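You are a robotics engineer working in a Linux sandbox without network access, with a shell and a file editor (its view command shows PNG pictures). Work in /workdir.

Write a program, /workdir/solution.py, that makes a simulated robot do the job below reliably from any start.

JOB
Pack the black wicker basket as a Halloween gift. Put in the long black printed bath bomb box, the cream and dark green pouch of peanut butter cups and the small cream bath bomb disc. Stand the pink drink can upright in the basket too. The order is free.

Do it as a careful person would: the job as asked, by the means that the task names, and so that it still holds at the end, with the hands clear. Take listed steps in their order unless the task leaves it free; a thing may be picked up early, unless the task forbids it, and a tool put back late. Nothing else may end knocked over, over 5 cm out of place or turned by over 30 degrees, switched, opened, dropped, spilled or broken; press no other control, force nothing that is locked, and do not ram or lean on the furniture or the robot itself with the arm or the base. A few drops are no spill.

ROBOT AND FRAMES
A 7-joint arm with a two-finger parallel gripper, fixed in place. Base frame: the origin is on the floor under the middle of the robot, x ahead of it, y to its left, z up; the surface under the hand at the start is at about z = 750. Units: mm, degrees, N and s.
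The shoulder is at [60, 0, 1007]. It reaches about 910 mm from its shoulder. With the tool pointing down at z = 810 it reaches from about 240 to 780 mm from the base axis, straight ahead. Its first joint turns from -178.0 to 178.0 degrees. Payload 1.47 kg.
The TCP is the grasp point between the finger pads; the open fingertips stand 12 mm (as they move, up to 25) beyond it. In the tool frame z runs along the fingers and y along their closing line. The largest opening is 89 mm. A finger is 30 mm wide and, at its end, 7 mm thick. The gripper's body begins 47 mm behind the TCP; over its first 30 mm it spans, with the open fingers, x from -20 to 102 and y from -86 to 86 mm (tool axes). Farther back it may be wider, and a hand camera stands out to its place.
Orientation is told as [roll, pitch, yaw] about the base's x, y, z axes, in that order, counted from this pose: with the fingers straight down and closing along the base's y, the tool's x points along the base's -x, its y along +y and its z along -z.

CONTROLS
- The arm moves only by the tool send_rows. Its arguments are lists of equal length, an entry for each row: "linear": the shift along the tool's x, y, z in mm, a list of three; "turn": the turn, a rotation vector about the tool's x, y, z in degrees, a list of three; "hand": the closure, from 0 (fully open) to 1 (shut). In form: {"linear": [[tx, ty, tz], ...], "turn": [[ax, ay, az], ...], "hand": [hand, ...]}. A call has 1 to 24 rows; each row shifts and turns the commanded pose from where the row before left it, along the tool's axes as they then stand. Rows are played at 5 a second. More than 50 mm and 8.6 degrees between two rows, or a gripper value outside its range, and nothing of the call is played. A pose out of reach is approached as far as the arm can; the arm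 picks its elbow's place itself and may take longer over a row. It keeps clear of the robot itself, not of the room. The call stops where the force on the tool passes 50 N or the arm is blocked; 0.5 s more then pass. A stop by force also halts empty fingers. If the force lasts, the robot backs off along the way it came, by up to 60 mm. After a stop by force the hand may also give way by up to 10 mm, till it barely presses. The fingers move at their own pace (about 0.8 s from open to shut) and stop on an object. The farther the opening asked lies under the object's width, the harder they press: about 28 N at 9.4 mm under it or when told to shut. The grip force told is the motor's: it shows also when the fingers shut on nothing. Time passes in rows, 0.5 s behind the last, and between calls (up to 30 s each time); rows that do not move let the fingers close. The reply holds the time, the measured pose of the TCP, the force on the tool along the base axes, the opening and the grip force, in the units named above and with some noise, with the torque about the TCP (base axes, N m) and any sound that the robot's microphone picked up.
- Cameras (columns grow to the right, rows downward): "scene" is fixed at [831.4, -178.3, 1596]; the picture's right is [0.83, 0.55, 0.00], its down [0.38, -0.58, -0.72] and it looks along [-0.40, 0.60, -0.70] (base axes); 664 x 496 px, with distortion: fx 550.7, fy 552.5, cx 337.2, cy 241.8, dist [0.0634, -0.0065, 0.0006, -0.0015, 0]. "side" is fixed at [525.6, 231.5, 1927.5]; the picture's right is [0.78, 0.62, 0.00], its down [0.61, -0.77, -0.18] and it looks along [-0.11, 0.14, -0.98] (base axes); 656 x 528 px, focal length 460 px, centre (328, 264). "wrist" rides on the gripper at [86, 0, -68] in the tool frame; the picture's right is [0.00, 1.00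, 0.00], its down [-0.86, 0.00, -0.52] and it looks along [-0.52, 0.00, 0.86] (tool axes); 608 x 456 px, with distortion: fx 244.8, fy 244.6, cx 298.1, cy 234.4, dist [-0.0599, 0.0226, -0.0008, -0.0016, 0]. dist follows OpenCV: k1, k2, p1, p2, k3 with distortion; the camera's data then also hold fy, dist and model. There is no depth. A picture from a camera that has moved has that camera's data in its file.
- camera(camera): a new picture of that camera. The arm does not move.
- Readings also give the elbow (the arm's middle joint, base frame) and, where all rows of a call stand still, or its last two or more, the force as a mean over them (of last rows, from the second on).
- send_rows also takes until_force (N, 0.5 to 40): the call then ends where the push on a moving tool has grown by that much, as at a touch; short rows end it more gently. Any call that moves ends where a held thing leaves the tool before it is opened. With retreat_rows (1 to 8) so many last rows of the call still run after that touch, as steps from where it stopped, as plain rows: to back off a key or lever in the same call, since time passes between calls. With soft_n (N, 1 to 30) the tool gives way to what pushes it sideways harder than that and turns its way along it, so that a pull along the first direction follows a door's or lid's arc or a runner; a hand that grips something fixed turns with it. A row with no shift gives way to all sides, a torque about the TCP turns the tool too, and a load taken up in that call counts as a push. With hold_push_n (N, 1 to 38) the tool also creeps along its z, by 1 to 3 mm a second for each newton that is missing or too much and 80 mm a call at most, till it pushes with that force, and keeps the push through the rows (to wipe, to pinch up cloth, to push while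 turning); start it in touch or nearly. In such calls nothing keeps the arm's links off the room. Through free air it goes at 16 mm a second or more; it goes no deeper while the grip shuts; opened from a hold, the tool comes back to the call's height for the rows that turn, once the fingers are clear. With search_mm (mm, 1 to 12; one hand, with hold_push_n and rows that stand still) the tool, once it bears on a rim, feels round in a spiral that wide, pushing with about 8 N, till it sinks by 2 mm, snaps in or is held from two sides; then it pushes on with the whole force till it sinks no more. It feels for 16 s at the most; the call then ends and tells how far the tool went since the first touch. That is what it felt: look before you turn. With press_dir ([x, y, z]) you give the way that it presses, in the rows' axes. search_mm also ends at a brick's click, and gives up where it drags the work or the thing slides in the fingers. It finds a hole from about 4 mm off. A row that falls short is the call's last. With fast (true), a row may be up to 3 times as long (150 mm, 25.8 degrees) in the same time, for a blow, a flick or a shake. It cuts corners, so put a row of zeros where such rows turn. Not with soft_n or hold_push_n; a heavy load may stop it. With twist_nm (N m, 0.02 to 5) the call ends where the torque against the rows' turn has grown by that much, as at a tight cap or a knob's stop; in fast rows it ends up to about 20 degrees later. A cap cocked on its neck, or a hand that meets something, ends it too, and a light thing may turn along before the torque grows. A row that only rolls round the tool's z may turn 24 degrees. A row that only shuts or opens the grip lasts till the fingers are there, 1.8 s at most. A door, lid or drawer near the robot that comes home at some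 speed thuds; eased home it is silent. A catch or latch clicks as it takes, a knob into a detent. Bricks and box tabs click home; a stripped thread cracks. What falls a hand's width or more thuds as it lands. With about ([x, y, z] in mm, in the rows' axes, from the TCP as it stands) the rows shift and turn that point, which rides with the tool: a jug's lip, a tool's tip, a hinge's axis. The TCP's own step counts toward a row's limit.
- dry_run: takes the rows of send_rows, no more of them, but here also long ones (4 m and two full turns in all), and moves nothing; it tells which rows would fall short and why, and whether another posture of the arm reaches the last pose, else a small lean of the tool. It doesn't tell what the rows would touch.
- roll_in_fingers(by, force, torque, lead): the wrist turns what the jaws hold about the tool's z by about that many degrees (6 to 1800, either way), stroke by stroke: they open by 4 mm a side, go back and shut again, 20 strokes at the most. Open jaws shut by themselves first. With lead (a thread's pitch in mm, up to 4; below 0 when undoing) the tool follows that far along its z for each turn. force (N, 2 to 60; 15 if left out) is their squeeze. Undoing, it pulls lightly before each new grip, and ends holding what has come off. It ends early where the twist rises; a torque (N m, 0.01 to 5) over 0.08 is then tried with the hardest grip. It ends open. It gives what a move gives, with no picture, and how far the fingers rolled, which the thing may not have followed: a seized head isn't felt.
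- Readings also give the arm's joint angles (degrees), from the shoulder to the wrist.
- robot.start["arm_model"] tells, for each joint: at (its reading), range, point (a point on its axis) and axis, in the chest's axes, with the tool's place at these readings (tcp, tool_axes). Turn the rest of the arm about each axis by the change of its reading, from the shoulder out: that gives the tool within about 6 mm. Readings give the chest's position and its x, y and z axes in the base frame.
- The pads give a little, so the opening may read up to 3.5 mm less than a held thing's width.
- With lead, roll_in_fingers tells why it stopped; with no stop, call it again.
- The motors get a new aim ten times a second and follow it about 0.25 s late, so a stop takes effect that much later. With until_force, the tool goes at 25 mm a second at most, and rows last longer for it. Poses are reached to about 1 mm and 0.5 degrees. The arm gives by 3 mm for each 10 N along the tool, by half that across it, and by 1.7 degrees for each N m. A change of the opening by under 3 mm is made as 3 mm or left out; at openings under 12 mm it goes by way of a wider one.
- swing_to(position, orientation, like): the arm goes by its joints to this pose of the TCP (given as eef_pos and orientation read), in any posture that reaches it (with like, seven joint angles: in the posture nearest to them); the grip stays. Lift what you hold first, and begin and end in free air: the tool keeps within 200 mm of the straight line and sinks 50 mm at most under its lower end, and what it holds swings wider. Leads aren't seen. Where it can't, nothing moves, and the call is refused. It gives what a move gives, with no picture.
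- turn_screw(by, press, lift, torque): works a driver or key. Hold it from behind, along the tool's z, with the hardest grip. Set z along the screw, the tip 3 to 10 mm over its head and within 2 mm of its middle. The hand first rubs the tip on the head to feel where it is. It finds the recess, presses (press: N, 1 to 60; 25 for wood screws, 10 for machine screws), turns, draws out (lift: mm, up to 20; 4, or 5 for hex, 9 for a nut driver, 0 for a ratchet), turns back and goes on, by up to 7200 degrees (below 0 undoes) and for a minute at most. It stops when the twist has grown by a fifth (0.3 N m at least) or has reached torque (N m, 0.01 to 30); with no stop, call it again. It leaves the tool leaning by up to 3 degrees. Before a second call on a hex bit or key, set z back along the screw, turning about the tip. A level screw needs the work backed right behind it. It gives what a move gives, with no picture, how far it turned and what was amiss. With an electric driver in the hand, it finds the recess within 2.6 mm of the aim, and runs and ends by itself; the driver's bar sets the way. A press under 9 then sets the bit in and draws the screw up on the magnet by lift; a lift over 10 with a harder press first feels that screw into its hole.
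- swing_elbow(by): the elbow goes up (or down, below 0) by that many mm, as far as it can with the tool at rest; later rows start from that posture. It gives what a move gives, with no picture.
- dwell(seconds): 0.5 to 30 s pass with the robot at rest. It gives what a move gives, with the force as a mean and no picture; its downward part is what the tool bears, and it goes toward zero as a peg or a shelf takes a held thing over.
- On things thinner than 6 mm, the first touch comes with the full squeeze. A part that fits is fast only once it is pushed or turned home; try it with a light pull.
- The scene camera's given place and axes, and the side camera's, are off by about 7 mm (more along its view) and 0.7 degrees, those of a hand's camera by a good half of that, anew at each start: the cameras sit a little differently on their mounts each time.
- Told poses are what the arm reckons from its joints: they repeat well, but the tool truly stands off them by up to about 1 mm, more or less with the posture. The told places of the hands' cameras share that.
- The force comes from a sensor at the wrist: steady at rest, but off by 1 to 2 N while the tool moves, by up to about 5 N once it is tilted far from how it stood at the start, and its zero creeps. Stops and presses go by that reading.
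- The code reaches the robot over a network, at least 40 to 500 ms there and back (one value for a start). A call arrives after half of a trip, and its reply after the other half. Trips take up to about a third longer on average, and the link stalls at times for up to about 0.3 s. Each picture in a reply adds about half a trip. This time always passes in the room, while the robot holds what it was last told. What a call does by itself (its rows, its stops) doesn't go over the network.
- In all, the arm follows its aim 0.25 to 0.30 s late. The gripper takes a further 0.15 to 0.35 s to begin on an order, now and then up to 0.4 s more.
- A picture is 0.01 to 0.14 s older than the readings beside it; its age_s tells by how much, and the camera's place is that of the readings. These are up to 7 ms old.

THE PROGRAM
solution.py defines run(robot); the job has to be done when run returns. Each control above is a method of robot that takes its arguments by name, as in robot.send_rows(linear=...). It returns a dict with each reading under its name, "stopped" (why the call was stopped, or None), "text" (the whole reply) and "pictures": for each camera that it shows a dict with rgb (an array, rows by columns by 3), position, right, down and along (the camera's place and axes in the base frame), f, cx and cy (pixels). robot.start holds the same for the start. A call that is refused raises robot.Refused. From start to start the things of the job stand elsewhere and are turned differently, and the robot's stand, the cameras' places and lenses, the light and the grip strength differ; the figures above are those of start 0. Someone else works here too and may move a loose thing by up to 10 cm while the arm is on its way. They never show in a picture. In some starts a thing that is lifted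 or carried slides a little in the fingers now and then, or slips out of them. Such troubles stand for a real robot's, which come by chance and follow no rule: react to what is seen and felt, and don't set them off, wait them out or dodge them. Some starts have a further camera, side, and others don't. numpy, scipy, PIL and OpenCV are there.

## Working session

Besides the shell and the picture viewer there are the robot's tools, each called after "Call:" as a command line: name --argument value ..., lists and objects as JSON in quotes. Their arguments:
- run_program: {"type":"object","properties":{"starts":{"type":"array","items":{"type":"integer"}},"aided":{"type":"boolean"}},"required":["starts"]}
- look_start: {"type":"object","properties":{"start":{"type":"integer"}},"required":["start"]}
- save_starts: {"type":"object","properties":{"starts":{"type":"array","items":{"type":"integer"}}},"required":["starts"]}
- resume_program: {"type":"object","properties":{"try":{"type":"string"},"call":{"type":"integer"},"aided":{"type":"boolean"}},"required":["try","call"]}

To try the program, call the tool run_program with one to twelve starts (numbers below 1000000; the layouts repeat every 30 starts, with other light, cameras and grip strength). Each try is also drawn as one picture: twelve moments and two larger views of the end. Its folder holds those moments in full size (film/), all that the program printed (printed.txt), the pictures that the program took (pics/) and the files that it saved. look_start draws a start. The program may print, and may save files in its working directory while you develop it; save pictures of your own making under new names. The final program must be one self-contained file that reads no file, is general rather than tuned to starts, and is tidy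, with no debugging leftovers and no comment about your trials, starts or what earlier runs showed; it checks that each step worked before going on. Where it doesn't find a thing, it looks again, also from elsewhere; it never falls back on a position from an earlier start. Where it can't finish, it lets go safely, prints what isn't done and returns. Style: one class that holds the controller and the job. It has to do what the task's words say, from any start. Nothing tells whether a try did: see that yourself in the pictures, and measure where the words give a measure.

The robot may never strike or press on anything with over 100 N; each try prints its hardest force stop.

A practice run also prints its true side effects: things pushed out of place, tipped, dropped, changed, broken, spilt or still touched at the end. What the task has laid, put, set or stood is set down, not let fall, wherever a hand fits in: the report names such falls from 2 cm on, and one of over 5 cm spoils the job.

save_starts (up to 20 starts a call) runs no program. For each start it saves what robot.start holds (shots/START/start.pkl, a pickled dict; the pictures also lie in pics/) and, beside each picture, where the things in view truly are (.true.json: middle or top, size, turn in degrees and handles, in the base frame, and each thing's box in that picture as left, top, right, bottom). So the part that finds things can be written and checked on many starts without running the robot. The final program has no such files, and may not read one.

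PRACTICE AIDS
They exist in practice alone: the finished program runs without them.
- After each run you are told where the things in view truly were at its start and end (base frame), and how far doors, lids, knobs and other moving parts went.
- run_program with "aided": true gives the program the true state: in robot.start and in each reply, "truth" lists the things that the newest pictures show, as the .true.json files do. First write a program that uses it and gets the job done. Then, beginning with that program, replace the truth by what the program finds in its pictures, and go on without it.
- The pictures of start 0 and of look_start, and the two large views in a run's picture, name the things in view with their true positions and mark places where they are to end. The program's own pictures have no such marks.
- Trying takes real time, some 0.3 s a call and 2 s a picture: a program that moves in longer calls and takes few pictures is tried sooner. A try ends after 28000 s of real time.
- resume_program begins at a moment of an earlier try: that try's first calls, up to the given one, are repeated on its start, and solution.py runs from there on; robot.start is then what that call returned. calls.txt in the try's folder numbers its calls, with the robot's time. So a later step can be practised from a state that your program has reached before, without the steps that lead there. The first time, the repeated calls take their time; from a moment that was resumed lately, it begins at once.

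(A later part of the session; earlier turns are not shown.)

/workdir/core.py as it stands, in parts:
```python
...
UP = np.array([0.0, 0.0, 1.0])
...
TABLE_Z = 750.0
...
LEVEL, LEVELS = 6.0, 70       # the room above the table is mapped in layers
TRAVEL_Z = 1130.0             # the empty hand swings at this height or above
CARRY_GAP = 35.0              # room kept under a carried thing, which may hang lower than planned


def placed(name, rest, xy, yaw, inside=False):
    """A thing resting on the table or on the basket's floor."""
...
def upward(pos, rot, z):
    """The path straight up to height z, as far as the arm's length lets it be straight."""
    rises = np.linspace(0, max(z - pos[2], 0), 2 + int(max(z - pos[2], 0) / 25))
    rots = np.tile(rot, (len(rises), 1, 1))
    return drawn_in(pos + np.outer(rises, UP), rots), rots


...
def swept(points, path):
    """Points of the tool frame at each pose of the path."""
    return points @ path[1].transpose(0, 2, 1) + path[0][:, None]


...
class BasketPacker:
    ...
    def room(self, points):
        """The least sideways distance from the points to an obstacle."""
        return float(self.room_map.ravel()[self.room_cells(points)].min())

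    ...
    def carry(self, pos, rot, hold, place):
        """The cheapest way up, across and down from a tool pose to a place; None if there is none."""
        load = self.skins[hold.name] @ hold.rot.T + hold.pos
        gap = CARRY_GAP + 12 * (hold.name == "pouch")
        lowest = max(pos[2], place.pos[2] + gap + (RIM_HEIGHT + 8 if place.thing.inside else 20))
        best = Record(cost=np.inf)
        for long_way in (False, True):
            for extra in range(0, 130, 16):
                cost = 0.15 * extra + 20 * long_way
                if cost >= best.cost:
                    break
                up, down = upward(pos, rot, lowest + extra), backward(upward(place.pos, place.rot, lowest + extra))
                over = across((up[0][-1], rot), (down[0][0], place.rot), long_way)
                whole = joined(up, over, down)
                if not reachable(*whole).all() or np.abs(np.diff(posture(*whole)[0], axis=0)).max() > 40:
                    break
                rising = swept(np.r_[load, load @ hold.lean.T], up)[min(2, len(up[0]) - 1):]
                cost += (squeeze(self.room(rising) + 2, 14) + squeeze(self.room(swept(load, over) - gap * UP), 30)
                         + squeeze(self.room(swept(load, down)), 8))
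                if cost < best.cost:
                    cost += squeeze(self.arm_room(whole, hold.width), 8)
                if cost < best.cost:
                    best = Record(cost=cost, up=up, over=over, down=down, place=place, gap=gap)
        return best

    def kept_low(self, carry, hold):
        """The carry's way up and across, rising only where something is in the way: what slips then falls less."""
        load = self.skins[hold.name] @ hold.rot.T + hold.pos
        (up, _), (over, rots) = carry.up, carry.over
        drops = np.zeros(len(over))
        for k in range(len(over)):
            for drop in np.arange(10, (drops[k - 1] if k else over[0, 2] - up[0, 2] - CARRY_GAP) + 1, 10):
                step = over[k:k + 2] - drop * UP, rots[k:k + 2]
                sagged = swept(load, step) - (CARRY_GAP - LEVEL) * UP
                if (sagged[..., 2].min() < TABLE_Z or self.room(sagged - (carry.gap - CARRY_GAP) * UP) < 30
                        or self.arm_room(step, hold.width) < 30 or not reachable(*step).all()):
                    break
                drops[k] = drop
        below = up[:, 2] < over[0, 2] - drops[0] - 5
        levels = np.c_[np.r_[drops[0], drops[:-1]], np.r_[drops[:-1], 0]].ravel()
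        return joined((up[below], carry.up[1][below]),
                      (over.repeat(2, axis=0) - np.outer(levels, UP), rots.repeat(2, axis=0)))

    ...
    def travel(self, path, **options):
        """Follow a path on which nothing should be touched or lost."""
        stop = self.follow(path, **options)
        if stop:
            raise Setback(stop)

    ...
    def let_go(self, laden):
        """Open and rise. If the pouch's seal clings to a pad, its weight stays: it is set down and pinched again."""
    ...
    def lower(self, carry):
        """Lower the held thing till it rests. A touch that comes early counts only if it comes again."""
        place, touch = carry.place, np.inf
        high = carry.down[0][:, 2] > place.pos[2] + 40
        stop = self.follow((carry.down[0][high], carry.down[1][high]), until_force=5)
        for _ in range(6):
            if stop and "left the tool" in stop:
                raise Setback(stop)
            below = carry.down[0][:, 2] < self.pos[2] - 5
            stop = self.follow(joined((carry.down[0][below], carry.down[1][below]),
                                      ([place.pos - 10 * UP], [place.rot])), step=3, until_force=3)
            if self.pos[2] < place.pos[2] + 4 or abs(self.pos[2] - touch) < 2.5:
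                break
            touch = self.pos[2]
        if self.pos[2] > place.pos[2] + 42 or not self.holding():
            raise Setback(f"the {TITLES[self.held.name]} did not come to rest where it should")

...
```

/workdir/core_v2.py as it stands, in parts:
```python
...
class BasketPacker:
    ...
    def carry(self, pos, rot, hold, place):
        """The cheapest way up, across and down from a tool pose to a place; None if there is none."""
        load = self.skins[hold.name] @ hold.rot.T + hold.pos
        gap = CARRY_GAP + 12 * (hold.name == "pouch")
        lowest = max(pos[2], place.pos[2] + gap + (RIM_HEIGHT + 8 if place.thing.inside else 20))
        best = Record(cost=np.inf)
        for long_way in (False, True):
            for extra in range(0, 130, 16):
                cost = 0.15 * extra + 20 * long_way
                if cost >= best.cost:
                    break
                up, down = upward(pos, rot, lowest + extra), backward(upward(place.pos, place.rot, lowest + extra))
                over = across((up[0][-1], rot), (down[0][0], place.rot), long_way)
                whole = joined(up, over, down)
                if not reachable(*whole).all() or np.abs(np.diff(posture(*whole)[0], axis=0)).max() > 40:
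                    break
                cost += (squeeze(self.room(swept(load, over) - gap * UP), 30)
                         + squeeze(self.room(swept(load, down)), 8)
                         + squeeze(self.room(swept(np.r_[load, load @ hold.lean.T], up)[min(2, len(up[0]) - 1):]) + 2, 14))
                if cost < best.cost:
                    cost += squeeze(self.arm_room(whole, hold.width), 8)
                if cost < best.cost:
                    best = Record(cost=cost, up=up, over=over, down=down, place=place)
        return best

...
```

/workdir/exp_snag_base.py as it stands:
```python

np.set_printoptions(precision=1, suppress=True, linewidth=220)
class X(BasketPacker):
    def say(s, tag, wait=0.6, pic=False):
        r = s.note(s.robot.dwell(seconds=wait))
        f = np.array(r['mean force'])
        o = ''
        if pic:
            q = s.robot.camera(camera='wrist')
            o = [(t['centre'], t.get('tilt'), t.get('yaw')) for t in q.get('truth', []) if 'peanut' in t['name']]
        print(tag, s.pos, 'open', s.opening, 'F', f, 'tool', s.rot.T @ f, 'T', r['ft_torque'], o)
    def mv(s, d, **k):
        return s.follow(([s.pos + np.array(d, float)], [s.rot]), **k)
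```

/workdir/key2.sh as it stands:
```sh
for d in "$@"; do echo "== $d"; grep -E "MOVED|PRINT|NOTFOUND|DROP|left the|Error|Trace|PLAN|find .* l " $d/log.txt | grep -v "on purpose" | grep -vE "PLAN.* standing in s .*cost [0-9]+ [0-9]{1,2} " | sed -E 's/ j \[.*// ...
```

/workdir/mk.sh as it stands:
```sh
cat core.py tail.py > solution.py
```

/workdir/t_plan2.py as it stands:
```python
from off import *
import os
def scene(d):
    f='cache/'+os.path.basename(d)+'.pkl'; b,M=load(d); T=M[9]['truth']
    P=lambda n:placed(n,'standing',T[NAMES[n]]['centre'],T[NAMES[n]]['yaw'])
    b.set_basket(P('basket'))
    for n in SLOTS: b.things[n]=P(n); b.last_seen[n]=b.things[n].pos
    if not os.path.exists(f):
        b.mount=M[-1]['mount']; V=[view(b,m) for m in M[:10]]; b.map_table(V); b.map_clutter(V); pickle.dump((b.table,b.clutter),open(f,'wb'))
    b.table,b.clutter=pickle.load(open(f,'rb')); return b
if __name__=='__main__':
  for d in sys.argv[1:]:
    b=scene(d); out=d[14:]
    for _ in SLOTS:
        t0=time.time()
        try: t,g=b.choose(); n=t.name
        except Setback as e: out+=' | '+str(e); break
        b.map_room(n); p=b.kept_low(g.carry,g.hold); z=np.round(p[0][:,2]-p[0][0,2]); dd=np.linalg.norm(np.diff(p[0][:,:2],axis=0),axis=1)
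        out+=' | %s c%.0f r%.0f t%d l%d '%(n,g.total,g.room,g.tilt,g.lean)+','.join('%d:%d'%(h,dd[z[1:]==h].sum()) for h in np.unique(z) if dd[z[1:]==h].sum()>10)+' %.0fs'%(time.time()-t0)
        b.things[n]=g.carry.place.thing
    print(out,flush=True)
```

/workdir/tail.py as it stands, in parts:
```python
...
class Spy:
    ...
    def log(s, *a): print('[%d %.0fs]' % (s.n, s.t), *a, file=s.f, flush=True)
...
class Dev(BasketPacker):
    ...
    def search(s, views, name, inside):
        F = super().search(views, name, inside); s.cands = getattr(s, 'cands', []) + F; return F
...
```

```bash
cd /workdir && cp core.py core_v9.py && sh mk.sh && awk 'length>120' core.py
```

```text
(no output)
```

Call:
run_program --starts '[412,413,414,415,416,417,418,419,420,421,422,423]' --aided true

```text
start 412: the program ran to its end; ended at 263 s after 125 calls; force stops 0; side effects: none; picture: runs/068_start412/film.png
truly, at the start (base frame, mm): black bath bomb box middle [832.0, -59.0, 804.0], turned 135.0 degrees; boo basket middle [415.0, -120.0, 846.0], turned 90.0 degrees; pouch of peanut butter cups middle [512.0, -436.0, 847.0], turned 87.0 degrees; drink can middle [743.0, 125.0, 807.0], turned -53.0 degrees; basket top [415.0, -120.0, 756.0], turned 90.0 degrees; bath bomb disc middle [352.0, 228.0, 773.0], turned 119.0 degrees
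truly, at the end (base frame, mm): black bath bomb box middle [403.0, -112.0, 810.0], turned 81.0 degrees; boo basket middle [415.0, -120.0, 846.0], turned 90.0 degrees; pouch of peanut butter cups middle [463.0, -187.0, 851.0]; drink can middle [476.0, -50.0, 813.0], turned -78.0 degrees; basket top [415.0, -120.0, 756.0], turned 90.0 degrees; bath bomb disc middle [365.0, -43.0, 779.0], turned 91.0 degrees; bath bomb box flap middle [422.0, 13.0, 809.0], turned to 0.0 degrees (shut 0.0, open 150.0)
truly, parts that move: bath bomb box flap turns from 0 (shut) to 150 (open) degrees: 0 at the start, 0 to 0 on the way, 0 at the end; ink pad lid turns from 0 (shut) to 180 (open) degrees: 180 at the start, 180 to 180 on the way, 180 at the end
The basket is packed.

start 413: the program ran to its end; ended at 285 s after 137 calls; force stops 0; side effects: none; picture: runs/068_start413/film.png
truly, at the start (base frame, mm): black bath bomb box middle [609.0, 571.0, 804.0], turned 37.0 degrees; boo basket middle [449.0, 279.0, 846.0], turned 135.0 degrees; pouch of peanut butter cups middle [810.0, 62.0, 847.0], turned -10.0 degrees; drink can middle [281.0, 544.0, 807.0], turned 129.0 degrees; basket top [449.0, 279.0, 756.0], turned 135.0 degrees; bath bomb disc middle [96.0, 649.0, 773.0], turned -28.0 degrees
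truly, at the end (base frame, mm): black bath bomb box middle [434.0, 272.0, 810.0], turned -54.0 degrees; boo basket middle [449.0, 279.0, 846.0], turned 135.0 degrees; pouch of peanut butter cups middle [556.0, 288.0, 851.0]; drink can middle [446.0, 369.0, 813.0], turned 130.0 degrees; basket top [449.0, 279.0, 756.0], turned 135.0 degrees; bath bomb disc middle [339.0, 300.0, 779.0], turned 30.0 degrees; bath bomb box flap middle [508.0, 170.0, 809.0], turned to 0.0 degrees (shut 0.0, open 150.0)
truly, parts that move: ink pad lid turns from 0 (shut) to 180 (open) degrees: 180 at the start, 180 to 180 on the way, 180 at the end; bath bomb box flap turns from 0 (shut) to 150 (open) degrees: 0 at the start, 0 to 0 on the way, 0 at the end; pumpkin lamp button slides from 0 (shut) to 2 (open) mm: -0 at the start, -0 to -0 on the way, -0 at the end
The basket is packed.

start 414: the program ran to its end; ended at 259 s after 124 calls; force stops 0; side effects: none; picture: runs/068_start414/film.png
truly, at the start (base frame, mm): black bath bomb box middle [646.0, 460.0, 804.0], turned 178.0 degrees; boo basket middle [414.0, 244.0, 846.0], turned 135.0 degrees; pouch of peanut butter cups middle [760.0, 51.0, 847.0], turned -74.0 degrees; drink can middle [95.0, 544.0, 807.0], turned -67.0 degrees; basket top [414.0, 244.0, 756.0], turned 135.0 degrees; bath bomb disc middle [276.0, 585.0, 773.0], turned -17.0 degrees; pouch of crispy chocolates middle [166.0, 682.0, 845.0], turned 123.0 degrees
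truly, at the end (base frame, mm): black bath bomb box middle [395.0, 236.0, 810.0], turned -54.0 degrees; boo basket middle [414.0, 244.0, 846.0], turned 135.0 degrees; pouch of peanut butter cups middle [499.0, 236.0, 851.0]; drink can middle [406.0, 334.0, 813.0], turned -126.0 degrees; bath bomb disc middle [302.0, 266.0, 779.0], turned 15.0 degrees; bath bomb box flap middle [470.0, 134.0, 809.0], turned to 0.0 degrees (shut 0.0, open 150.0)
truly, parts that move: bath bomb box flap turns from 0 (shut) to 150 (open) degrees: 0 at the start, 0 to 0 on the way, 0 at the end; ink pad lid turns from 0 (shut) to 180 (open) degrees: 180 at the start, 180 to 180 on the way, 180 at the end
The basket is packed.

start 415: the program ran to its end; ended at 244 s after 124 calls; force stops 0; side effects: none; picture: runs/068_start415/film.png
truly, at the start (base frame, mm): black bath bomb box middle [660.0, 538.0, 804.0], turned 30.0 degrees; boo basket middle [414.0, 315.0, 846.0], turned 135.0 degrees; pouch of peanut butter cups middle [707.0, 178.0, 847.0], turned 83.0 degrees; drink can middle [421.0, 742.0, 807.0], turned 102.0 degrees; basket top [414.0, 315.0, 756.0], turned 135.0 degrees; bath bomb disc middle [216.0, 512.0, 773.0], turned -39.0 degrees
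truly, at the end (base frame, mm): black bath bomb box middle [397.0, 309.0, 810.0], turned 126.0 degrees; boo basket middle [414.0, 315.0, 846.0], turned 135.0 degrees; pouch of peanut butter cups middle [499.0, 314.0, 851.0]; drink can middle [406.0, 403.0, 813.0], turned 72.0 degrees; basket top [414.0, 315.0, 756.0], turned 135.0 degrees; bath bomb disc middle [310.0, 327.0, 779.0], turned -135.0 degrees; bath bomb box flap middle [322.0, 412.0, 809.0], turned to 0.0 degrees (shut 0.0, open 150.0)
truly, parts that move: ink pad lid turns from 0 (shut) to 180 (open) degrees: 180 at the start, 180 to 180 on the way, 180 at the end; bath bomb box flap turns from 0 (shut) to 150 (open) degrees: 0 at the start, 0 to 0 on the way, 0 at the end
The basket is packed.

start 416: the program ran to its end; ended at 268 s after 124 calls; force stops 0; side effects: none; picture: runs/068_start416/film.png
truly, at the start (base frame, mm): black bath bomb box middle [603.0, 513.0, 804.0], turned -84.0 degrees; boo basket middle [414.0, 244.0, 846.0], turned 135.0 degrees; pouch of peanut butter cups middle [750.0, 77.0, 847.0], turned -19.0 degrees; drink can middle [231.0, 480.0, 807.0], turned -148.0 degrees; basket top [414.0, 244.0, 756.0], turned 135.0 degrees; bath bomb disc middle [149.0, 558.0, 773.0], turned 153.0 degrees
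truly, at the end (base frame, mm): black bath bomb box middle [399.0, 233.0, 810.0], turned 126.0 degrees; boo basket middle [414.0, 244.0, 846.0], turned 135.0 degrees; pouch of peanut butter cups middle [526.0, 248.0, 851.0]; drink can middle [405.0, 338.0, 813.0], turned -133.0 degrees; basket top [414.0, 244.0, 756.0], turned 135.0 degrees; bath bomb disc middle [314.0, 264.0, 779.0], turned -16.0 degrees; bath bomb box flap middle [325.0, 336.0, 809.0], turned to 0.0 degrees (shut 0.0, open 150.0)
truly, parts that move: bath bomb box flap turns from 0 (shut) to 150 (open) degrees: 0 at the start, 0 to 0 on the way, 0 at the end; ink pad lid turns from 0 (shut) to 180 (open) degrees: 180 at the start, 180 to 180 on the way, 180 at the end; pumpkin lamp button slides from 0 (shut) to 2 (open) mm: -0 at the start, -0 to -0 on the way, -0 at the end
The basket is packed.

start 417: the program ran to its end; ended at 293 s after 126 calls; force stops 0; side effects: none; picture: runs/068_start417/film.png
truly, at the start (base frame, mm): black bath bomb box middle [696.0, 176.0, 804.0], turned -114.0 degrees; boo basket middle [415.0, 80.0, 846.0], turned 90.0 degrees; pouch of peanut butter cups middle [571.0, -294.0, 847.0], turned 21.0 degrees; drink can middle [461.0, 367.0, 807.0], turned -90.0 degrees; basket top [415.0, 80.0, 756.0], turned 90.0 degrees; bath bomb disc middle [593.0, 356.0, 773.0], turned -44.0 degrees
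truly, at the end (base frame, mm): black bath bomb box middle [396.0, 75.0, 810.0], turned -99.0 degrees; boo basket middle [415.0, 80.0, 846.0], turned 90.0 degrees; pouch of peanut butter cups middle [455.0, 21.0, 842.0]; drink can middle [476.0, 148.0, 813.0], turned 30.0 degrees; basket top [415.0, 80.0, 756.0], turned 90.0 degrees; bath bomb disc middle [366.0, 161.0, 779.0], turned -90.0 degrees; bath bomb box flap middle [376.0, -50.0, 809.0], turned to 0.0 degrees (shut 0.0, open 150.0)
truly, parts that move: bath bomb box flap turns from 0 (shut) to 150 (open) degrees: 0 at the start, 0 to 0 on the way, 0 at the end; pumpkin lamp button slides from 0 (shut) to 2 (open) mm: -0 at the start, -0 to -0 on the way, -0 at the end; ink pad lid turns from 0 (shut) to 180 (open) degrees: 180 at the start, 180 to 180 on the way, 180 at the end
The basket is packed.

start 418: the program ran to its end; ended at 472 s after 208 calls; force stops 0; side effects: none; picture: runs/068_start418/film.png
truly, at the start (base frame, mm): black bath bomb box middle [585.0, 540.0, 804.0], turned -14.0 degrees; boo basket middle [414.0, 315.0, 846.0], turned 135.0 degrees; pouch of peanut butter cups middle [830.0, 231.0, 847.0], turned -169.0 degrees; drink can middle [230.0, 583.0, 807.0], turned 16.0 degrees; basket top [414.0, 315.0, 756.0], turned 135.0 degrees; bath bomb disc middle [133.0, 614.0, 773.0], turned 64.0 degrees
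truly, at the end (base frame, mm): black bath bomb box middle [400.0, 301.0, 810.0], turned 126.0 degrees; boo basket middle [414.0, 315.0, 846.0], turned 135.0 degrees; pouch of peanut butter cups middle [495.0, 312.0, 851.0]; drink can middle [404.0, 398.0, 813.0], turned -16.0 degrees; basket top [414.0, 315.0, 756.0], turned 135.0 degrees; bath bomb disc middle [357.0, 288.0, 779.0], turned -57.0 degrees; bath bomb box flap middle [325.0, 403.0, 809.0], turned to 0.0 degrees (shut 0.0, open 150.0)
truly, parts that move: bath bomb box flap turns from 0 (shut) to 150 (open) degrees: 0 at the start, 0 to 0 on the way, 0 at the end; ink pad lid turns from 0 (shut) to 180 (open) degrees: 180 at the start, 180 to 180 on the way, 180 at the end; kitchen scale tare button slides from 0 (shut) to 2 (open) mm: -0 at the start, -0 to -0 on the way, -0 at the end; pumpkin lamp button slides from 0 (shut) to 2 (open) mm: -0 at the start, -0 to -0 on the way, -0 at the end
Setback: stopped in row 12: the held thing left the tool; the commanded pose is now the me
Setback: stopped in row 6: the held thing left the tool; the commanded pose is now the mea
The basket is packed.

start 419: the program ran to its end; ended at 751 s after 415 calls; force stops 0; side effects: bath bomb on the floor; picture: runs/068_start419/film.png
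truly, at the start (base frame, mm): black bath bomb box middle [801.0, 169.0, 804.0], turned -42.0 degrees; boo basket middle [415.0, 80.0, 846.0], turned 90.0 degrees; pouch of peanut butter cups middle [528.0, -421.0, 847.0], turned 98.0 degrees; drink can middle [304.0, 322.0, 807.0], turned -3.0 degrees; basket top [415.0, 80.0, 756.0], turned 90.0 degrees; bath bomb disc middle [517.0, 405.0, 773.0], turned 39.0 degrees
truly, at the end (base frame, mm): black bath bomb box middle [397.0, 94.0, 810.0], turned 90.0 degrees; boo basket middle [415.0, 80.0, 846.0], turned 90.0 degrees; pouch of peanut butter cups middle [497.0, 0.0, 851.0]; drink can middle [468.0, 140.0, 813.0], turned 71.0 degrees; basket top [415.0, 80.0, 756.0], turned 90.0 degrees; bath bomb disc middle [-97.0, 637.0, 8.0], turned -36.0 degrees; bath bomb box flap middle [397.0, 221.0, 809.0], turned to 0.0 degrees (shut 0.0, open 150.0)
truly, parts that move: pumpkin lamp button slides from 0 (shut) to 2 (open) mm: -0 at the start, -0 to -0 on the way, -0 at the end; bath bomb box flap turns from 0 (shut) to 150 (open) degrees: 0 at the start, 0 to 0 on the way, 0 at the end; ink pad lid turns from 0 (shut) to 180 (open) degrees: 180 at the start, 180 to 180 on the way, 180 at the end
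Setback: stopped in row 20: the held thing left the tool; the commanded pose is now the me
Setback: the bath bomb disc was not found.
Setback: the bath bomb disc was not found.
Setback: the bath bomb disc is not where it was.
Setback: the bath bomb disc was not found.
Setback: the bath bomb disc was not found.
Setback: the bath bomb box did not come to rest where it should.
Setback: not found: bath bomb disc.
Setback: not found: bath bomb disc.
Setback: not found: bath bomb disc.
Setback: not found: bath bomb disc.
Setback: not found: bath bomb disc.
Not done: the bath bomb disc is not packed.

start 420: the program ran to its end; ended at 502 s after 206 calls; force stops 0; side effects: none; picture: runs/068_start420/film.png
truly, at the start (base frame, mm): black bath bomb box middle [653.0, 571.0, 804.0], turned -157.0 degrees; boo basket middle [449.0, 350.0, 846.0], turned 135.0 degrees; pouch of peanut butter cups middle [696.0, 200.0, 847.0], turned 36.0 degrees; drink can middle [434.0, 744.0, 807.0], turned 9.0 degrees; basket top [449.0, 350.0, 756.0], turned 135.0 degrees; bath bomb disc middle [130.0, 675.0, 773.0], turned 111.0 degrees
truly, at the end (base frame, mm): black bath bomb box middle [432.0, 349.0, 810.0], turned -54.0 degrees; boo basket middle [449.0, 350.0, 846.0], turned 135.0 degrees; pouch of peanut butter cups middle [520.0, 338.0, 851.0]; drink can middle [454.0, 438.0, 813.0], turned -16.0 degrees; basket top [449.0, 350.0, 756.0], turned 135.0 degrees; bath bomb disc middle [356.0, 358.0, 764.0], turned -72.0 degrees; bath bomb box flap middle [507.0, 247.0, 809.0], turned to 0.0 degrees (shut 0.0, open 150.0)
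truly, parts that move: bath bomb box flap turns from 0 (shut) to 150 (open) degrees: 0 at the start, 0 to 0 on the way, 0 at the end; ink pad lid turns from 0 (shut) to 180 (open) degrees: 180 at the start, 180 to 180 on the way, 180 at the end; kitchen scale tare button slides from 0 (shut) to 2 (open) mm: -0 at the start, -0 to -0 on the way, -0 at the end; pumpkin lamp button slides from 0 (shut) to 2 (open) mm: -0 at the start, -0 to -0 on the way, -0 at the end
Setback: stopped in row 7: the held thing left the tool; the commanded pose is now the mea
Setback: the bath bomb disc is not between the fingers.
The basket is packed.

start 421: the program ran to its end; ended at 408 s after 160 calls; force stops 0; side effects: none; picture: runs/068_start421/film.png
truly, at the start (base frame, mm): black bath bomb box middle [706.0, -207.0, 804.0], turned 104.0 degrees; boo basket middle [465.0, -170.0, 846.0], turned 90.0 degrees; pouch of peanut butter cups middle [616.0, -646.0, 847.0], turned 56.0 degrees; drink can middle [716.0, 159.0, 807.0], turned -104.0 degrees; basket top [465.0, -170.0, 756.0], turned 90.0 degrees; bath bomb disc middle [582.0, 158.0, 773.0], turned -148.0 degrees
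truly, at the end (base frame, mm): black bath bomb box middle [450.0, -165.0, 810.0], turned -99.0 degrees; boo basket middle [465.0, -170.0, 846.0], turned 90.0 degrees; pouch of peanut butter cups middle [510.0, -250.0, 850.0]; drink can middle [527.0, -97.0, 813.0], turned 166.0 degrees; basket top [465.0, -170.0, 756.0], turned 90.0 degrees; bath bomb disc middle [417.0, -94.0, 779.0], turned -89.0 degrees
truly, parts that move: bath bomb box flap turns from 0 (shut) to 150 (open) degrees: 0 at the start, 0 to 0 on the way, 0 at the end; ink pad lid turns from 0 (shut) to 180 (open) degrees: 180 at the start, 180 to 180 on the way, 180 at the end; pumpkin lamp button slides from 0 (shut) to 2 (open) mm: -0 at the start, -0 to -0 on the way, -0 at the end
Setback: the drink can is not where it was.
The basket is packed.

start 422: the program ran to its end; ended at 431 s after 178 calls; force stops 0; side effects: none; picture: runs/068_start422/film.png
truly, at the start (base frame, mm): black bath bomb box middle [578.0, 571.0, 804.0], turned -24.0 degrees; boo basket middle [449.0, 279.0, 846.0], turned 135.0 degrees; pouch of peanut butter cups middle [735.0, 137.0, 847.0], turned -53.0 degrees; drink can middle [185.0, 515.0, 807.0], turned 11.0 degrees; basket top [449.0, 279.0, 756.0], turned 135.0 degrees; bath bomb disc middle [158.0, 415.0, 773.0], turned 162.0 degrees
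truly, at the end (base frame, mm): black bath bomb box middle [428.0, 238.0, 810.0], turned 117.0 degrees; boo basket middle [449.0, 279.0, 846.0], turned 135.0 degrees; pouch of peanut butter cups middle [481.0, 253.0, 851.0]; drink can middle [443.0, 355.0, 813.0], turned -5.0 degrees; basket top [449.0, 279.0, 756.0], turned 135.0 degrees; bath bomb disc middle [393.0, 247.0, 779.0], turned 117.0 degrees; bath bomb box flap middle [370.0, 350.0, 809.0], turned to 0.0 degrees (shut 0.0, open 150.0)
truly, parts that move: bath bomb box flap turns from 0 (shut) to 150 (open) degrees: 0 at the start, 0 to 0 on the way, 0 at the end; ink pad lid turns from 0 (shut) to 180 (open) degrees: 180 at the start, 180 to 180 on the way, 180 at the end
Setback: stopped in row 8: the held thing left the tool; the commanded pose is now the mea
The basket is packed.

start 423: the program ran to its end; ended at 260 s after 125 calls; force stops 0; side effects: none; picture: runs/068_start423/film.png
truly, at the start (base frame, mm): black bath bomb box middle [829.0, 120.0, 804.0], turned 1.0 degrees; boo basket middle [415.0, 80.0, 846.0], turned 90.0 degrees; pouch of peanut butter cups middle [606.0, -325.0, 847.0], turned 108.0 degrees; drink can middle [714.0, 397.0, 807.0], turned 4.0 degrees; basket top [415.0, 80.0, 756.0], turned 90.0 degrees; bath bomb disc middle [362.0, 546.0, 773.0], turned -9.0 degrees
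truly, at the end (base frame, mm): black bath bomb box middle [396.0, 75.0, 810.0], turned 81.0 degrees; boo basket middle [415.0, 80.0, 846.0], turned 90.0 degrees; pouch of peanut butter cups middle [474.0, 22.0, 851.0]; drink can middle [475.0, 144.0, 813.0], turned -41.0 degrees; basket top [415.0, 80.0, 756.0], turned 90.0 degrees; bath bomb disc middle [351.0, 166.0, 779.0], turned 180.0 degrees; bath bomb box flap middle [417.0, 200.0, 809.0], turned to 0.0 degrees (shut 0.0, open 150.0)
truly, parts that move: pumpkin lamp button slides from 0 (shut) to 2 (open) mm: -0 at the start, -0 to -0 on the way, -0 at the end; bath bomb box flap turns from 0 (shut) to 150 (open) degrees: 0 at the start, 0 to 0 on the way, 0 at the end; ink pad lid turns from 0 (shut) to 180 (open) degrees: 180 at the start, 180 to 180 on the way, 180 at the end
The basket is packed.
```

```bash
cd /workdir && sh key2.sh runs/068_* | cut -c1-110
```

```text
== runs/068_start412
125 The basket is packed.
== runs/068_start413
137 The basket is packed.
== runs/068_start414
124 The basket is packed.
== runs/068_start415
124 The basket is packed.
== runs/068_start416
22 PLAN disc standing in s z [-56. -32.] w 16 room 20 cost 78 128
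124 The basket is packed.
== runs/068_start417
126 The basket is packed.
== runs/068_start418
58 STOP send_rows row 12: the held thing left the tool [195.4, 559.4, 893.4] [-0.2, -0.3, -0.6] open 0
58 SOUND ], [0, 0, 1]] heard: thud stopped in row 12: the held thing left the tool;
58 stopped in row 12: the held thing left the tool
149 STOP send_rows row 6: the held thing left the tool [707.9, 212.1, 970.1] [-0.1, -0.8, -1] open 0
149 stopped in row 6: the held thing left the tool
208 The basket is packed.
== runs/068_start419
34 STOP send_rows row 20: the held thing left the tool [458.3, 280.2, 1021.5] [0.1, -0.3, -0.4] open 2
34 SOUND ], [0, 0, 1]] heard: thud, thud stopped in row 20: the held thing left the
34 stopped in row 20: the held thing left the tool
63 NOTFOUND disc s [319. 330.] y111 q0.57-0.33 ERR [-433.6 -281.5] yaw -33 tilt 90 z 8 belief 0.14
63 the bath bomb disc was not found.
90 NOTFOUND disc s [307. 322.] y125 q0.82-0.52 ERR [-488.9 -154.2] yaw -19 tilt 90 z 8 belief 0.15
90 the bath bomb disc was not found.
146 the bath bomb disc is not where it was.
174 NOTFOUND disc s in [461. 129.] y153 q0.00-0.00 ERR [-726.9 203.6] yaw 9 tilt 90 z 8 belief 0.04
201 NOTFOUND disc s in [483. 156.] y172 q0.00-0.00 ERR [-643.3 391.6] yaw 28 tilt 90 z 8 belief 0.04
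228 NOTFOUND disc s in [461. 129.] y153 q0.00-0.00 ERR [-726.9 203.6] yaw 9 tilt 90 z 8 belief 0.04
246 the bath bomb box did not come to rest where it should.
277 NOTFOUND disc s in [480. 156.] y0 q0.00-0.00 ERR [ 577. -481.] yaw 36 tilt 90 z 8 belief 0.05
306 not found: bath bomb disc.
333 NOTFOUND disc s in [392. 205.] y73 q0.00-0.00 ERR [-273.9 -592.6] yaw -71 tilt 90 z 8 belief 0.11
333 not found: bath bomb disc.
360 NOTFOUND disc s [ 448. -435.] y-21 q0.52-0.26 ERR [ 888. -811.2] yaw 15 tilt 90 z 8 belief 0.17
387 NOTFOUND disc s in [392. 211.] y60 q0.00-0.00 ERR [-119.7 -637.4] yaw -84 tilt 90 z 8 belief 0.11
415 Not done: the bath bomb disc is not packed.
== runs/068_start420
34 STOP send_rows row 7: the held thing left the tool [198.2, 615.9, 822] [-0.1, 0.2, -0.1] open 0
34 stopped in row 7: the held thing left the tool
64 find disc l [194. 647.] y0 q0.90-0.22 ERR [0. 1.] yaw -74 tilt 90 z 758 belief 0.63
64 PLAN disc lying in l z [17. 4.] w 50 room 20 cost 18 34
71 MOVED bath bomb disc [194, 646, 758] 74 -> [119, 699, 758] 75 90
73 the bath bomb disc is not between the fingers.
101 find disc l [119. 700.] y0 q0.97-0.19 ERR [0. 1.] yaw -75 tilt 90 z 758 belief 0.78
101 PLAN disc lying in l z [17. 4.] w 50 room 32 cost 17 35
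153 PLAN can standing in s z [29. 50.] w 66 room 64 cost 28 139
206 The basket is packed.
== runs/068_start421
76 MOVED drink can [716, 159, 807] -104 -> [671, 198, 807] -104 0
78 the drink can is not where it was.
130 PLAN pouch standing in s z [-58. -46.] w 2 room 98 cost 100 122
160 The basket is packed.
== runs/068_start422
34 STOP send_rows row 8: the held thing left the tool [252.9, 491.2, 943.9] [-0.2, -0.3, -0.4] open 16.8
34 stopped in row 8: the held thing left the tool
111 PLAN box standing in s z [-34. -15.] w 36 room 59 cost 52 107
155 MOVED black bath bomb box [443, 251, 810] 126 -> [428, 238, 810] 117 0
178 The basket is packed.
== runs/068_start423
125 The basket is packed.
```

```bash
cd /workdir; grep -v 'unmoved\| last \|find' runs/068_start419/log.txt | awk -F'[][ ]' '$2>=116 && $2<=260' | grep -v 'refit 2 basket' | cut -c1-200 | head -40; echo; grep -v 'unmoved\| last ' runs/068_start422/log.txt | awk -F'[][ ]' '$2>=34' | grep -v 'refit 2 basket\|refit 1' | cut -c1-180 | head -34
```

```text
[117 199s] PLAN can standing in s z [-0. -9.] w 66 room 26.0 cost 6 40 j [ 54.   2.   0. 138.  -4.  44. -33.] 9s
[121 221s] refit 1 can s [303. 320.] y0 q0.94-0.28 bare0.02 px8667 pink0.22 ERR [-1. -2.] yaw 3 tilt 0 z 807.0 shift 3 turn 0
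[127 229s] open_to 0 tcp [303.3 320.6 835.9] open 65.7 gf 23 j [ 53.   2.   1. 137.  -4.  45. -33.] | at [303.0, 322.0, 807.0] tilt 0 slide [ 1.6 -0.2  1.3]
[127 229s] LOW 226:18 236:229
[132 239s] load 3.2 1107.3
[132 239s] lower tcp [ 468.4  138.7 1107.3] open 65.7 gf 22 j [  49.  -14.  -24.  108.   -9.   81. -139.] | at [467.0, 139.0, 1079.0] tilt 0 slide [ 1.4 -0.1  0.7]
[134 254s] STOP send_rows  row 20: FORCE [468.7, 139.4, 841.8] [0.3, 0.0, -2.5] open 65.7
[142 271s] refit 2 can s in [469. 142.] y435 q0.56-0.04 bare0.00 px3738 pink0.20 ERR [ 2. -1.] yaw 4 tilt 0 z 813.0 shift 2 turn 0
[142 271s] PLAN disc standing in s z [-26.   0.] w 16 room 26.0 cost 14 35 j [ 56.  15.   0. 130. -15.  46. -36.] 3s
[146 282s] refit 1 disc s [319. 242.] y99 q-0.82-0.01 bare0.82 px94 ERR [-456.3 -347.4] yaw -45 tilt 90 z 8.0 shift 86 turn -5
[146 282s] PRINT Setback: the bath bomb disc is not where it was.
[174 328s] refit 2 can s in [469. 141.] y435 q0.58-0.04 bare0.00 px3733 pink0.20 ERR [ 1.7 -1. ] yaw 4 tilt 0 z 813.0 shift 3 turn 0
[174 328s] NOTFOUND disc s in [461. 129.] y153 q0.00-0.00 bare0.00 px0 ERR [-726.9  203.6] yaw 9 tilt 90 z 8.0 belief 0.04 next -0.05 standing [ 750.2 -116.1]
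[174 328s] PRINT Setback: the bath bomb disc was not found.
[201 375s] refit 2 can s in [469. 141.] y435 q0.58-0.04 bare0.00 px3753 pink0.20 ERR [ 1. -1.] yaw 4 tilt 0 z 813.0 shift 1 turn 0
[201 375s] NOTFOUND disc s in [483. 156.] y172 q0.00-0.00 bare0.00 px0 ERR [-643.3  391.6] yaw 28 tilt 90 z 8.0 belief 0.04 next -0.15 standing [ 748.2 -116. ]
[201 375s] PRINT Setback: the bath bomb disc was not found.
[228 419s] refit 2 can s in [469. 141.] y435 q0.57-0.04 bare0.00 px3736 pink0.20 ERR [ 0.9 -1.2] yaw 4 tilt 0 z 813.0 shift 2 turn 0
[228 419s] NOTFOUND disc s in [461. 129.] y153 q0.00-0.00 bare0.00 px0 ERR [-726.9  203.6] yaw 9 tilt 90 z 8.0 belief 0.04 next -0.11 standing [ 748.1 -118. ]
[228 419s] PLAN box standing in s z [-34.  -0.] w 36 room 98.0 cost 17 49 j [ 17.  65.   0.  42. -19.  63.  67.] 2s
[232 435s] refit 1 box s [804. 165.] y138 q0.91-0.08 bare0.03 px21823 ERR [-4.9  0.4] yaw 0 tilt 0 z 804.0 shift 5 turn 0
[238 443s] open_to 0 tcp [798.5 169.5 830.3] open 35.6 gf 23 j [ 18.  65.  -2.  43. -17.  62.  66.] | at [800.0, 168.0, 804.0] tilt 0 slide [1.9 0.2 1. ]
[238 443s] LOW 37:90 187:319
[243 454s] load 0.6 1022.5
[243 454s] lower tcp [ 397.    80.7 1022.5] open 35.6 gf 23 j [  9. -28.  -6. 136.  18.  71. -92.] | at [397.0, 93.0, 953.0] tilt 1 slide [-3.  -0.  45.1]
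[245 462s] STOP send_rows  row 3: FORCE [397.2, 81.1, 881.8] [0.3, -0.3, 0.7] open 35.6
[246 463s] STOP send_rows  row 2: FORCE [397.2, 81.3, 881.8] [0.1, -0.3, 0.2] open 35.6
[246 463s] PRINT Setback: the bath bomb box did not come to rest where it should.
[248 466s] STOP send_rows  row 1: FORCE [397.5, 81.3, 881.8] [0.3, -0.1, 0.4] open 35.6
[249 468s] open_to 50 tcp [397.5  81.3 881.8] open 50.1 gf 0 j [  12.  -17.   -8.  151.   24.   47. -104.] | at [397.0, 94.0, 810.0] tilt 0 slide [-3.9 -0.5 47.4]

[34 67s] STOP send_rows  row 8: the held thing left the tool [252.9, 491.2, 943.9] [-0.2, -0.3, -0.4] open 16.8
[34 67s] PRINT Setback: stopped in row 8: the held thing left the tool; the commanded pose is now the measured one.
[59 108s] find basket s [448. 278.] y135 q0.91-0.12 bare0.05 px192892 ERR [0. 2.] yaw 0 tilt 0 z 846.0 belief 0.92
[63 121s] find pouch s [738. 134.] y312 q0.72-0.15 bare0.09 px26733 green0.14 ERR [4.3 0.1] yaw 5 tilt 0 z 847.0 belief 0.69 next 0.13 lying [-107.3  829.1]
[63 121s] find can s [229. 494.] y0 q0.74-0.05 bare0.08 px7751 pink0.24 ERR [ 0. -2.] yaw -6 tilt 0 z 807.0 belief 0.81 next -0.06 lying [730.8 -46.8]
[63 121s] find disc s [159. 414.] y161 q0.88-0.05 bare0.07 px1348 ERR [-1.   1.1] yaw -1 tilt 0 z 773.0 belief 0.95 next 0.09 standing [814.7 375.5]
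[63 121s] find box s [577. 569.] y156 q0.70-0.01 bare0.15 px44769 ERR [0.1 1.8] yaw 0 tilt 0 z 804.0 belief 0.81 next 0.22 lying [590.5 600.6]
[63 121s] PLAN can standing in s z [13. 22.] w 66 room 21.0 cost 9 29 j [ 72.  13.   0. 130.  -7.  23.  18.] 6s
[73 153s] open_to 0 tcp [228.9 495.  835.3] open 66.0 gf 28 j [ 70.  13.   1. 130.  -9.  23.  19.] | at [229.0, 496.0, 808.0] tilt 0 slide [ 0.9 -0.5  0. ]
[73 153s] LOW 85:24 105:24 225:24 235:197
[77 163s] load 3.6 1075.5
[77 163s] lower tcp [ 441.7  355.2 1075.5] open 66.0 gf 28 j [ 52.  -4.  -9. 108.   0.  61.  -2.] | at [442.0, 355.0, 1044.0] tilt 0 slide [-1.   0.5  3.9]
[79 176s] STOP send_rows  row 17: FORCE [441.7, 355.3, 844.5] [-0.3, -0.3, -2.2] open 66.0
[87 192s] refit 2 can s in [443. 353.] y345 q0.81-0.00 bare0.00 px3719 pink0.35 ERR [ 0.1 -1.9] yaw -10 tilt 0 z 813.0 shift 3 turn 0
[87 192s] PLAN disc standing in s z [ 0. 17.] w 50 room 30.0 cost 5 28 j [ 76.  16.   0. 129.   1.  45.   4.] 4s
[97 215s] open_to 0 tcp [158.2 413.5 781.9] open 49.7 gf 28 j [ 60.  17.  16. 128.  -5.  45.   9.] | at [158.0, 415.0, 773.0] tilt 0 slide [ 1.6 -0.7  1.1]
[97 215s] LOW 124:24 154:24 224:24 234:219
[101 225s] load 0.8 1021.1
[101 225s] lower tcp [ 393.6  247.6 1021.1] open 49.7 gf 28 j [ 36.  -4.  -0. 110.   1.  83.   5.] | at [395.0, 248.0, 1013.0] tilt 0 slide [1.5 0.3 0.3]
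[103 238s] STOP send_rows  row 17: FORCE [392.7, 247.0, 787.9] [0.0, 0.2, 0.3] open 49.7
[111 255s] refit 2 can s in [443. 352.] y345 q0.81-0.01 bare0.00 px3699 pink0.36 ERR [ 0.6 -2.8] yaw -10 tilt 0 z 813.0 shift 4 turn 0
[111 255s] refit 2 disc s in [394. 247.] y480 q0.76-0.00 bare0.00 px689 ERR [-0.9  0.8] yaw -1 tilt 0 z 779.0 shift 2 turn 0
[111 255s] PLAN box standing in s z [-34. -15.] w 36 room 59.0 cost 52 107 j [ 52.  65.   0.  43. -20.  59.  86.] 13s
[121 290s] open_to 0 tcp [576.5 568.7 830.5] open 35.2 gf 27 j [ 53.  66.  -2.  43. -18.  60.  86.] | at [579.0, 573.0, 806.0] tilt 9 slide [ 0.8 -1.1 -0.8]
[121 290s] LOW 36:51 136:12 186:285
[126 302s] load 0.9 1023.7
[126 302s] lower tcp [ 442.2  251.  1023.7] open 35.2 gf 28 j [  12.   -1.   12.  110.   20.   77. -108.] | at [443.0, 252.0, 999.0] tilt 0 slide [ 0.7  1.4 -1.1]
[128 313s] STOP send_rows  row 19: FORCE [441.7, 250.2, 835.0] [-0.6, -0.3, 0.3] open 35.2
[136 333s] refit 2 can s in [443. 352.] y345 q0.74-0.01 bare0.00 px3697 pink0.32 ERR [ 0.6 -2.8] yaw -10 tilt 0 z 813.0 shift 4 turn 0
[136 333s] refit 2 box s in [439. 254.] y306 q0.72-0.12 bare0.00 px7293 ERR [-5. -1.] yaw 0 tilt 0 z 810.0 shift 4 turn -0
[136 333s] PLAN pouch standing in s z [ 9. -0.] w 2 room 96.0 cost 9 25 j [13. 48.  0. 54. -4. 76. 62.] 1s
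[146 354s] open_to 0 tcp [738.6 134.3 926.9] open 1.6 gf 24 j [14. 48. -3. 54. -2. 75. 58.] | at [735.0, 136.0, 846.0] tilt None slide [-4.1  1.5  1. ]
[146 354s] LOW 99:10 124:11 148:13 173:14 198:16 222:18 247:211
[151 369s] load 2.6 1180.6
```

```bash
cd /workdir && python - <<'E'
import glob,re,collections
S=collections.defaultdict(list)
for f in sorted(glob.glob('runs/0[4-9]*/log.txt')):
    if int(f[5:8])<43: continue
    for l in open(f):
        m=re.search(r'PLAN (?:uv \[.*?\] )?(\w+) ',l)
        if m: name=m[1]
        if ' lower tcp' in l:
            m=re.search(r'slide \[(.*?)\]',l)
            if m: S[name].append(round(float(m[1].split()[2])))
for n,v in S.items(): print(n,len(v),sorted(x for x in v if x>12))
E
grep -h "did not come to rest" runs/0[4-9]*/printed.txt | sort | uniq -c; cat runs/0[4-9]*/printed.txt | grep -i "^Setback" | sed 's/row [0-9]*/row/' | cut -c1-70 | sort | uniq -c | sort -rn | head -24
```

```text
disc 79 []
box 81 [15, 23, 43, 45, 45]
can 107 [19, 28]
pouch 85 [13, 13, 13, 13, 13, 14, 14, 15, 15, 15, 15, 16, 16, 16, 16, 16, 16, 17, 17, 17, 17, 17, 17, 17, 17, 17, 18, 18, 18, 18, 18, 18, 18, 19, 20, 20, 20, 20, 20, 20, 22, 22, 24, 25, 26, 31, 32, 32, 33, 35, 37, 42]
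      1 Setback: the bath bomb box did not come to rest where it should.
     25 Setback: stopped in row: the held thing left the tool; the commanded p
     13 Setback: the drink can is not where it was.
     11 Setback: there is no way to grip and carry the bath bomb disc.
      5 Setback: there is no way to set the bath bomb disc down.
      5 Setback: the bath bomb disc was not found.
      5 Setback: not found: bath bomb disc.
      4 Setback: the drink can had to be moved on the table first.
      3 Setback: the bath bomb box had to be moved on the table first.
      2 Setback: the bath bomb disc is not where it was.
      1 Setback: the pouch stands, but its seal is caught on a finger.
      1 Setback: the drink can is not seen where it was put.
      1 Setback: the bath bomb disc is not between the fingers.
      1 Setback: the bath bomb disc had to be moved on the table first.
      1 Setback: the bath bomb box is not where it was.
      1 Setback: the bath bomb box did not come to rest where it should.
      1 Setback: the arm fell short of a pose.
```

```bash
cd /workdir && python - <<'E'
s=open('core.py').read()
def rep(a,b):
    global s
    assert s.count(a)==1,(s.count(a),a)
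    s=s.replace(a,b)
rep('''CARRY_GAP = 35.0              # room kept under a carried thing, which may hang lower than planned
''','''CARRY_GAPS = {"disc": 22, "can": 35, "box": 47, "pouch": 47}    # room under a carried thing, which may slide down
''')
rep('''        gap = CARRY_GAP + 12 * (hold.name == "pouch")
''','''        gap = CARRY_GAPS[hold.name]
''')
rep('''over=over, down=down, place=place, gap=gap)''','''over=over, down=down, place=place)''')
rep('''        (up, _), (over, rots) = carry.up, carry.over
''','''        (up, _), (over, rots), gap = carry.up, carry.over, CARRY_GAPS[hold.name] - LEVEL
''')
rep('''over[0, 2] - up[0, 2] - CARRY_GAP) + 1, 10):''','''over[0, 2] - up[0, 2] - gap) + 1, 10):''')
rep('''                sagged = swept(load, step) - (CARRY_GAP - LEVEL) * UP
                if (sagged[..., 2].min() < TABLE_Z or self.room(sagged - (carry.gap - CARRY_GAP) * UP) < 30
''','''                sagged = swept(load, step) - gap * UP
                if (sagged[..., 2].min() < TABLE_Z or self.room(sagged) < 30
''')
rep('''        high = carry.down[0][:, 2] > place.pos[2] + 40
''','''        high = carry.down[0][:, 2] > place.pos[2] + 50
''')
rep('''if self.pos[2] > place.pos[2] + 42 or not''','''if self.pos[2] > place.pos[2] + 52 or not''')
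open('core.py','w').write(s)
E
grep -n "CARRY_GAP\|\.gap" core.py tail.py; awk 'length>120' core.py; OMP_NUM_THREADS=1 timeout 570 python t_mc.py 'range(50)' > mc9.txt; wc -l mc9.txt; grep -v '^OK' mc9.txt | cut -c1-200; grep -c TABLE mc9.txt
```

```text
core.py:245:CARRY_GAPS = {"disc": 22, "can": 35, "box": 47, "pouch": 47}    # room under a carried thing, which may slide down
core.py:920:        gap = CARRY_GAPS[hold.name]
core.py:945:        (up, _), (over, rots), gap = carry.up, carry.over, CARRY_GAPS[hold.name] - LEVEL
1 mc9.txt
0multiprocessing.pool.RemoteTraceback: 
"""
Traceback (most recent call last):
  File "/workdir/t_mc.py", line 24, in one
    out+=' | %s%s c%.0f r%.0f'%(n,'' if g.inside else ' TABLE',g.total,g.room); b.things[n]=g.carry.place.thing; b.last_seen[n]=b.things[n].pos; b.idle_looks=0
                                        ^^^^^^^^
AttributeError: 'types.SimpleNamespace' object has no attribute 'inside'
"""

The above exception was the direct cause of the following exception:

Traceback (most recent call last):
  File "/workdir/t_mc.py", line 29, in <module>
    for r in P.imap_unordered(one,eval(sys.argv[1])): print(r,flush=True)
             ~~~~~~~~~~~~~~~~^^^^^^^^^^^^^^^^^^^^^^^
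AttributeError: 'types.SimpleNamespace' object has no attribute 'inside'
```

```bash
cd /workdir && python - <<'E'
s=open('core.py').read()
def rep(a,b):
    global s
    assert s.count(a)==1,(s.count(a),a)
    s=s.replace(a,b)
rep('''over[0, 2] - up[0, 2] - gap) + 1, 10):''','''over[0, 2] - up[0, 2] - 30) + 1, 10):''')
rep('''                sagged = swept(load, step) - gap * UP
                if (sagged[..., 2].min() < TABLE_Z or self.room(sagged) < 30
''','''                points = swept(load, step)
                if (points[..., 2].min() < TABLE_Z + 29 or self.room(points - gap * UP) < 30
''')
open('core.py','w').write(s)
s=open('t_mc.py').read()
rep('''        out+=' | %s%s c''','''        if g.hold is None: b.things[n]=placed(n,t.rest,t.pos+g.stroke[-5]/1.15,t.yaw); b.shifted[n]+=1; out+=' | drag'; continue
        out+=' | %s%s c''')
open('t_mc.py','w').write(s)
E
OMP_NUM_THREADS=1 timeout 570 python t_mc.py 'range(50)' > mc9.txt; wc -l mc9.txt; grep -v '^OK' mc9.txt | cut -c1-200; grep -c TABLE mc9.txt
```

```text
50 mc9.txt
0
```

```bash
cd /workdir && cat > e_s4.py <<'E'
def run(robot):
    x = X(robot); x.closure = 1.0; x.held = Record(name='pouch', width=2); L = []; ld = x.load
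    x.load = lambda w: (L.append(ld(w)), L[-1])[1]
    try: x.let_go(2.3); x.travel(upward(x.pos, x.rot, TRAVEL_Z)); print('free')
    except Setback as e: print(e)
    print(np.array(L))
E
cat core.py exp_snag_base.py e_s4.py > solution.py
```

```text
(no output)
```

Call:
resume_program --try "058_start406" --call 145

```text
start 406: the program ran to its end; ended at 355 s after 21 calls; force stops 0; side effects: none; picture: runs/069_start406/film.png
truly, at the start (base frame, mm): black bath bomb box middle [515.0, 622.0, 804.0], turned -162.0 degrees; boo basket middle [378.0, 279.0, 846.0], turned 135.0 degrees; pouch of peanut butter cups middle [767.0, 140.0, 847.0], turned -143.0 degrees; drink can middle [398.0, 680.0, 807.0], turned -140.0 degrees; basket top [378.0, 279.0, 756.0], turned 135.0 degrees; bath bomb disc middle [-15.0, 598.0, 773.0], turned -72.0 degrees
truly, at the end (base frame, mm): black bath bomb box middle [364.0, 270.0, 810.0], turned -54.0 degrees; boo basket middle [378.0, 279.0, 846.0], turned 135.0 degrees; pouch of peanut butter cups middle [492.0, 280.0, 851.0]; drink can middle [372.0, 377.0, 813.0], turned -156.0 degrees; basket top [378.0, 279.0, 756.0], turned 135.0 degrees; bath bomb disc middle [275.0, 309.0, 779.0], turned -30.0 degrees; bath bomb box flap middle [438.0, 168.0, 809.0], turned to 0.0 degrees (shut 0.0, open 150.0)
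truly, parts that move: bath bomb box flap turns from 0 (shut) to 150 (open) degrees: 0 at the start, 0 to 0 on the way, 0 at the end; ink pad lid turns from 0 (shut) to 180 (open) degrees: 180 at the start, 180 to 180 on the way, 180 at the end; kitchen scale tare button slides from 0 (shut) to 2 (open) mm: -0 at the start, -0 to -0 on the way, -0 at the end
free
[ 2.2  2.1  2.2  2.   2.   2.  -0.1 -0.1 -0. ]
```

Call:
resume_program --try "033_start6" --call 112

```text
start 6: the program ran to its end; ended at 527 s after 166 calls; force stops 0; side effects: peanut pouch is still touched; picture: runs/070_start6/film.png
truly, at the start (base frame, mm): black bath bomb box middle [617.0, 472.0, 804.0], turned -102.0 degrees; boo basket middle [414.0, 244.0, 846.0], turned 135.0 degrees; pouch of peanut butter cups middle [838.0, 41.0, 847.0], turned -78.0 degrees; drink can middle [395.0, 635.0, 807.0], turned -143.0 degrees; basket top [414.0, 244.0, 756.0], turned 135.0 degrees; bath bomb disc middle [146.0, 426.0, 773.0], turned -178.0 degrees
truly, at the end (base frame, mm): black bath bomb box middle [399.0, 236.0, 810.0], turned -54.0 degrees; boo basket middle [414.0, 244.0, 846.0], turned 135.0 degrees; pouch of peanut butter cups middle [513.0, 262.0, 853.0]; drink can middle [401.0, 337.0, 813.0], turned -158.0 degrees; basket top [414.0, 244.0, 756.0], turned 135.0 degrees; bath bomb disc middle [324.0, 258.0, 779.0], turned 137.0 degrees; bath bomb box flap middle [474.0, 134.0, 809.0], turned to -0.0 degrees (shut 0.0, open 150.0); wooden gift tag middle [764.0, 269.0, 752.0], turned 85.0 degrees; wooden gift tag middle [803.0, 343.0, 752.0], turned 143.0 degrees; ink pad middle [703.0, -89.0, 757.0], turned 135.0 degrees; ink pad lid middle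 [652.0, -140.0, 753.0], turned to 180.0 degrees (shut 0.0, open 180.0)
truly, parts that move: bath bomb box flap turns from 0 (shut) to 150 (open) degrees: 0 at the start, 0 to 0 on the way, -0 at the end; ink pad lid turns from 0 (shut) to 180 (open) degrees: 180 at the start, 180 to 180 on the way, 180 at the end
the pouch stands, but its seal is caught on a finger
[2.3 2.  2.1 1.8 2.2 2.6 2.5 2.5 2.5 2.  2.2 2.2 2.4 2.4 2.4 2.1 2.3 2.3 2.  2.  1.9 2.1 2.1 2.1 1.9 1.9 1.9 2.2 2.2 2.1 1.9 2.  2.  2.5 2.5 2.6 1.8 1.8 1.8 2.3 2.3 2.2 2.2 2.2 2.1 1.8 1.8 1.8 1.8 1.8 1.8 2.1 2.1 2.1
 2.7 2.7 2.7 2.2 2.3 2.2 2.6 2.6 2.6 2.4 2.4 2.4 2.3 2.3 2.3 2.2 2.2 2.2]
```

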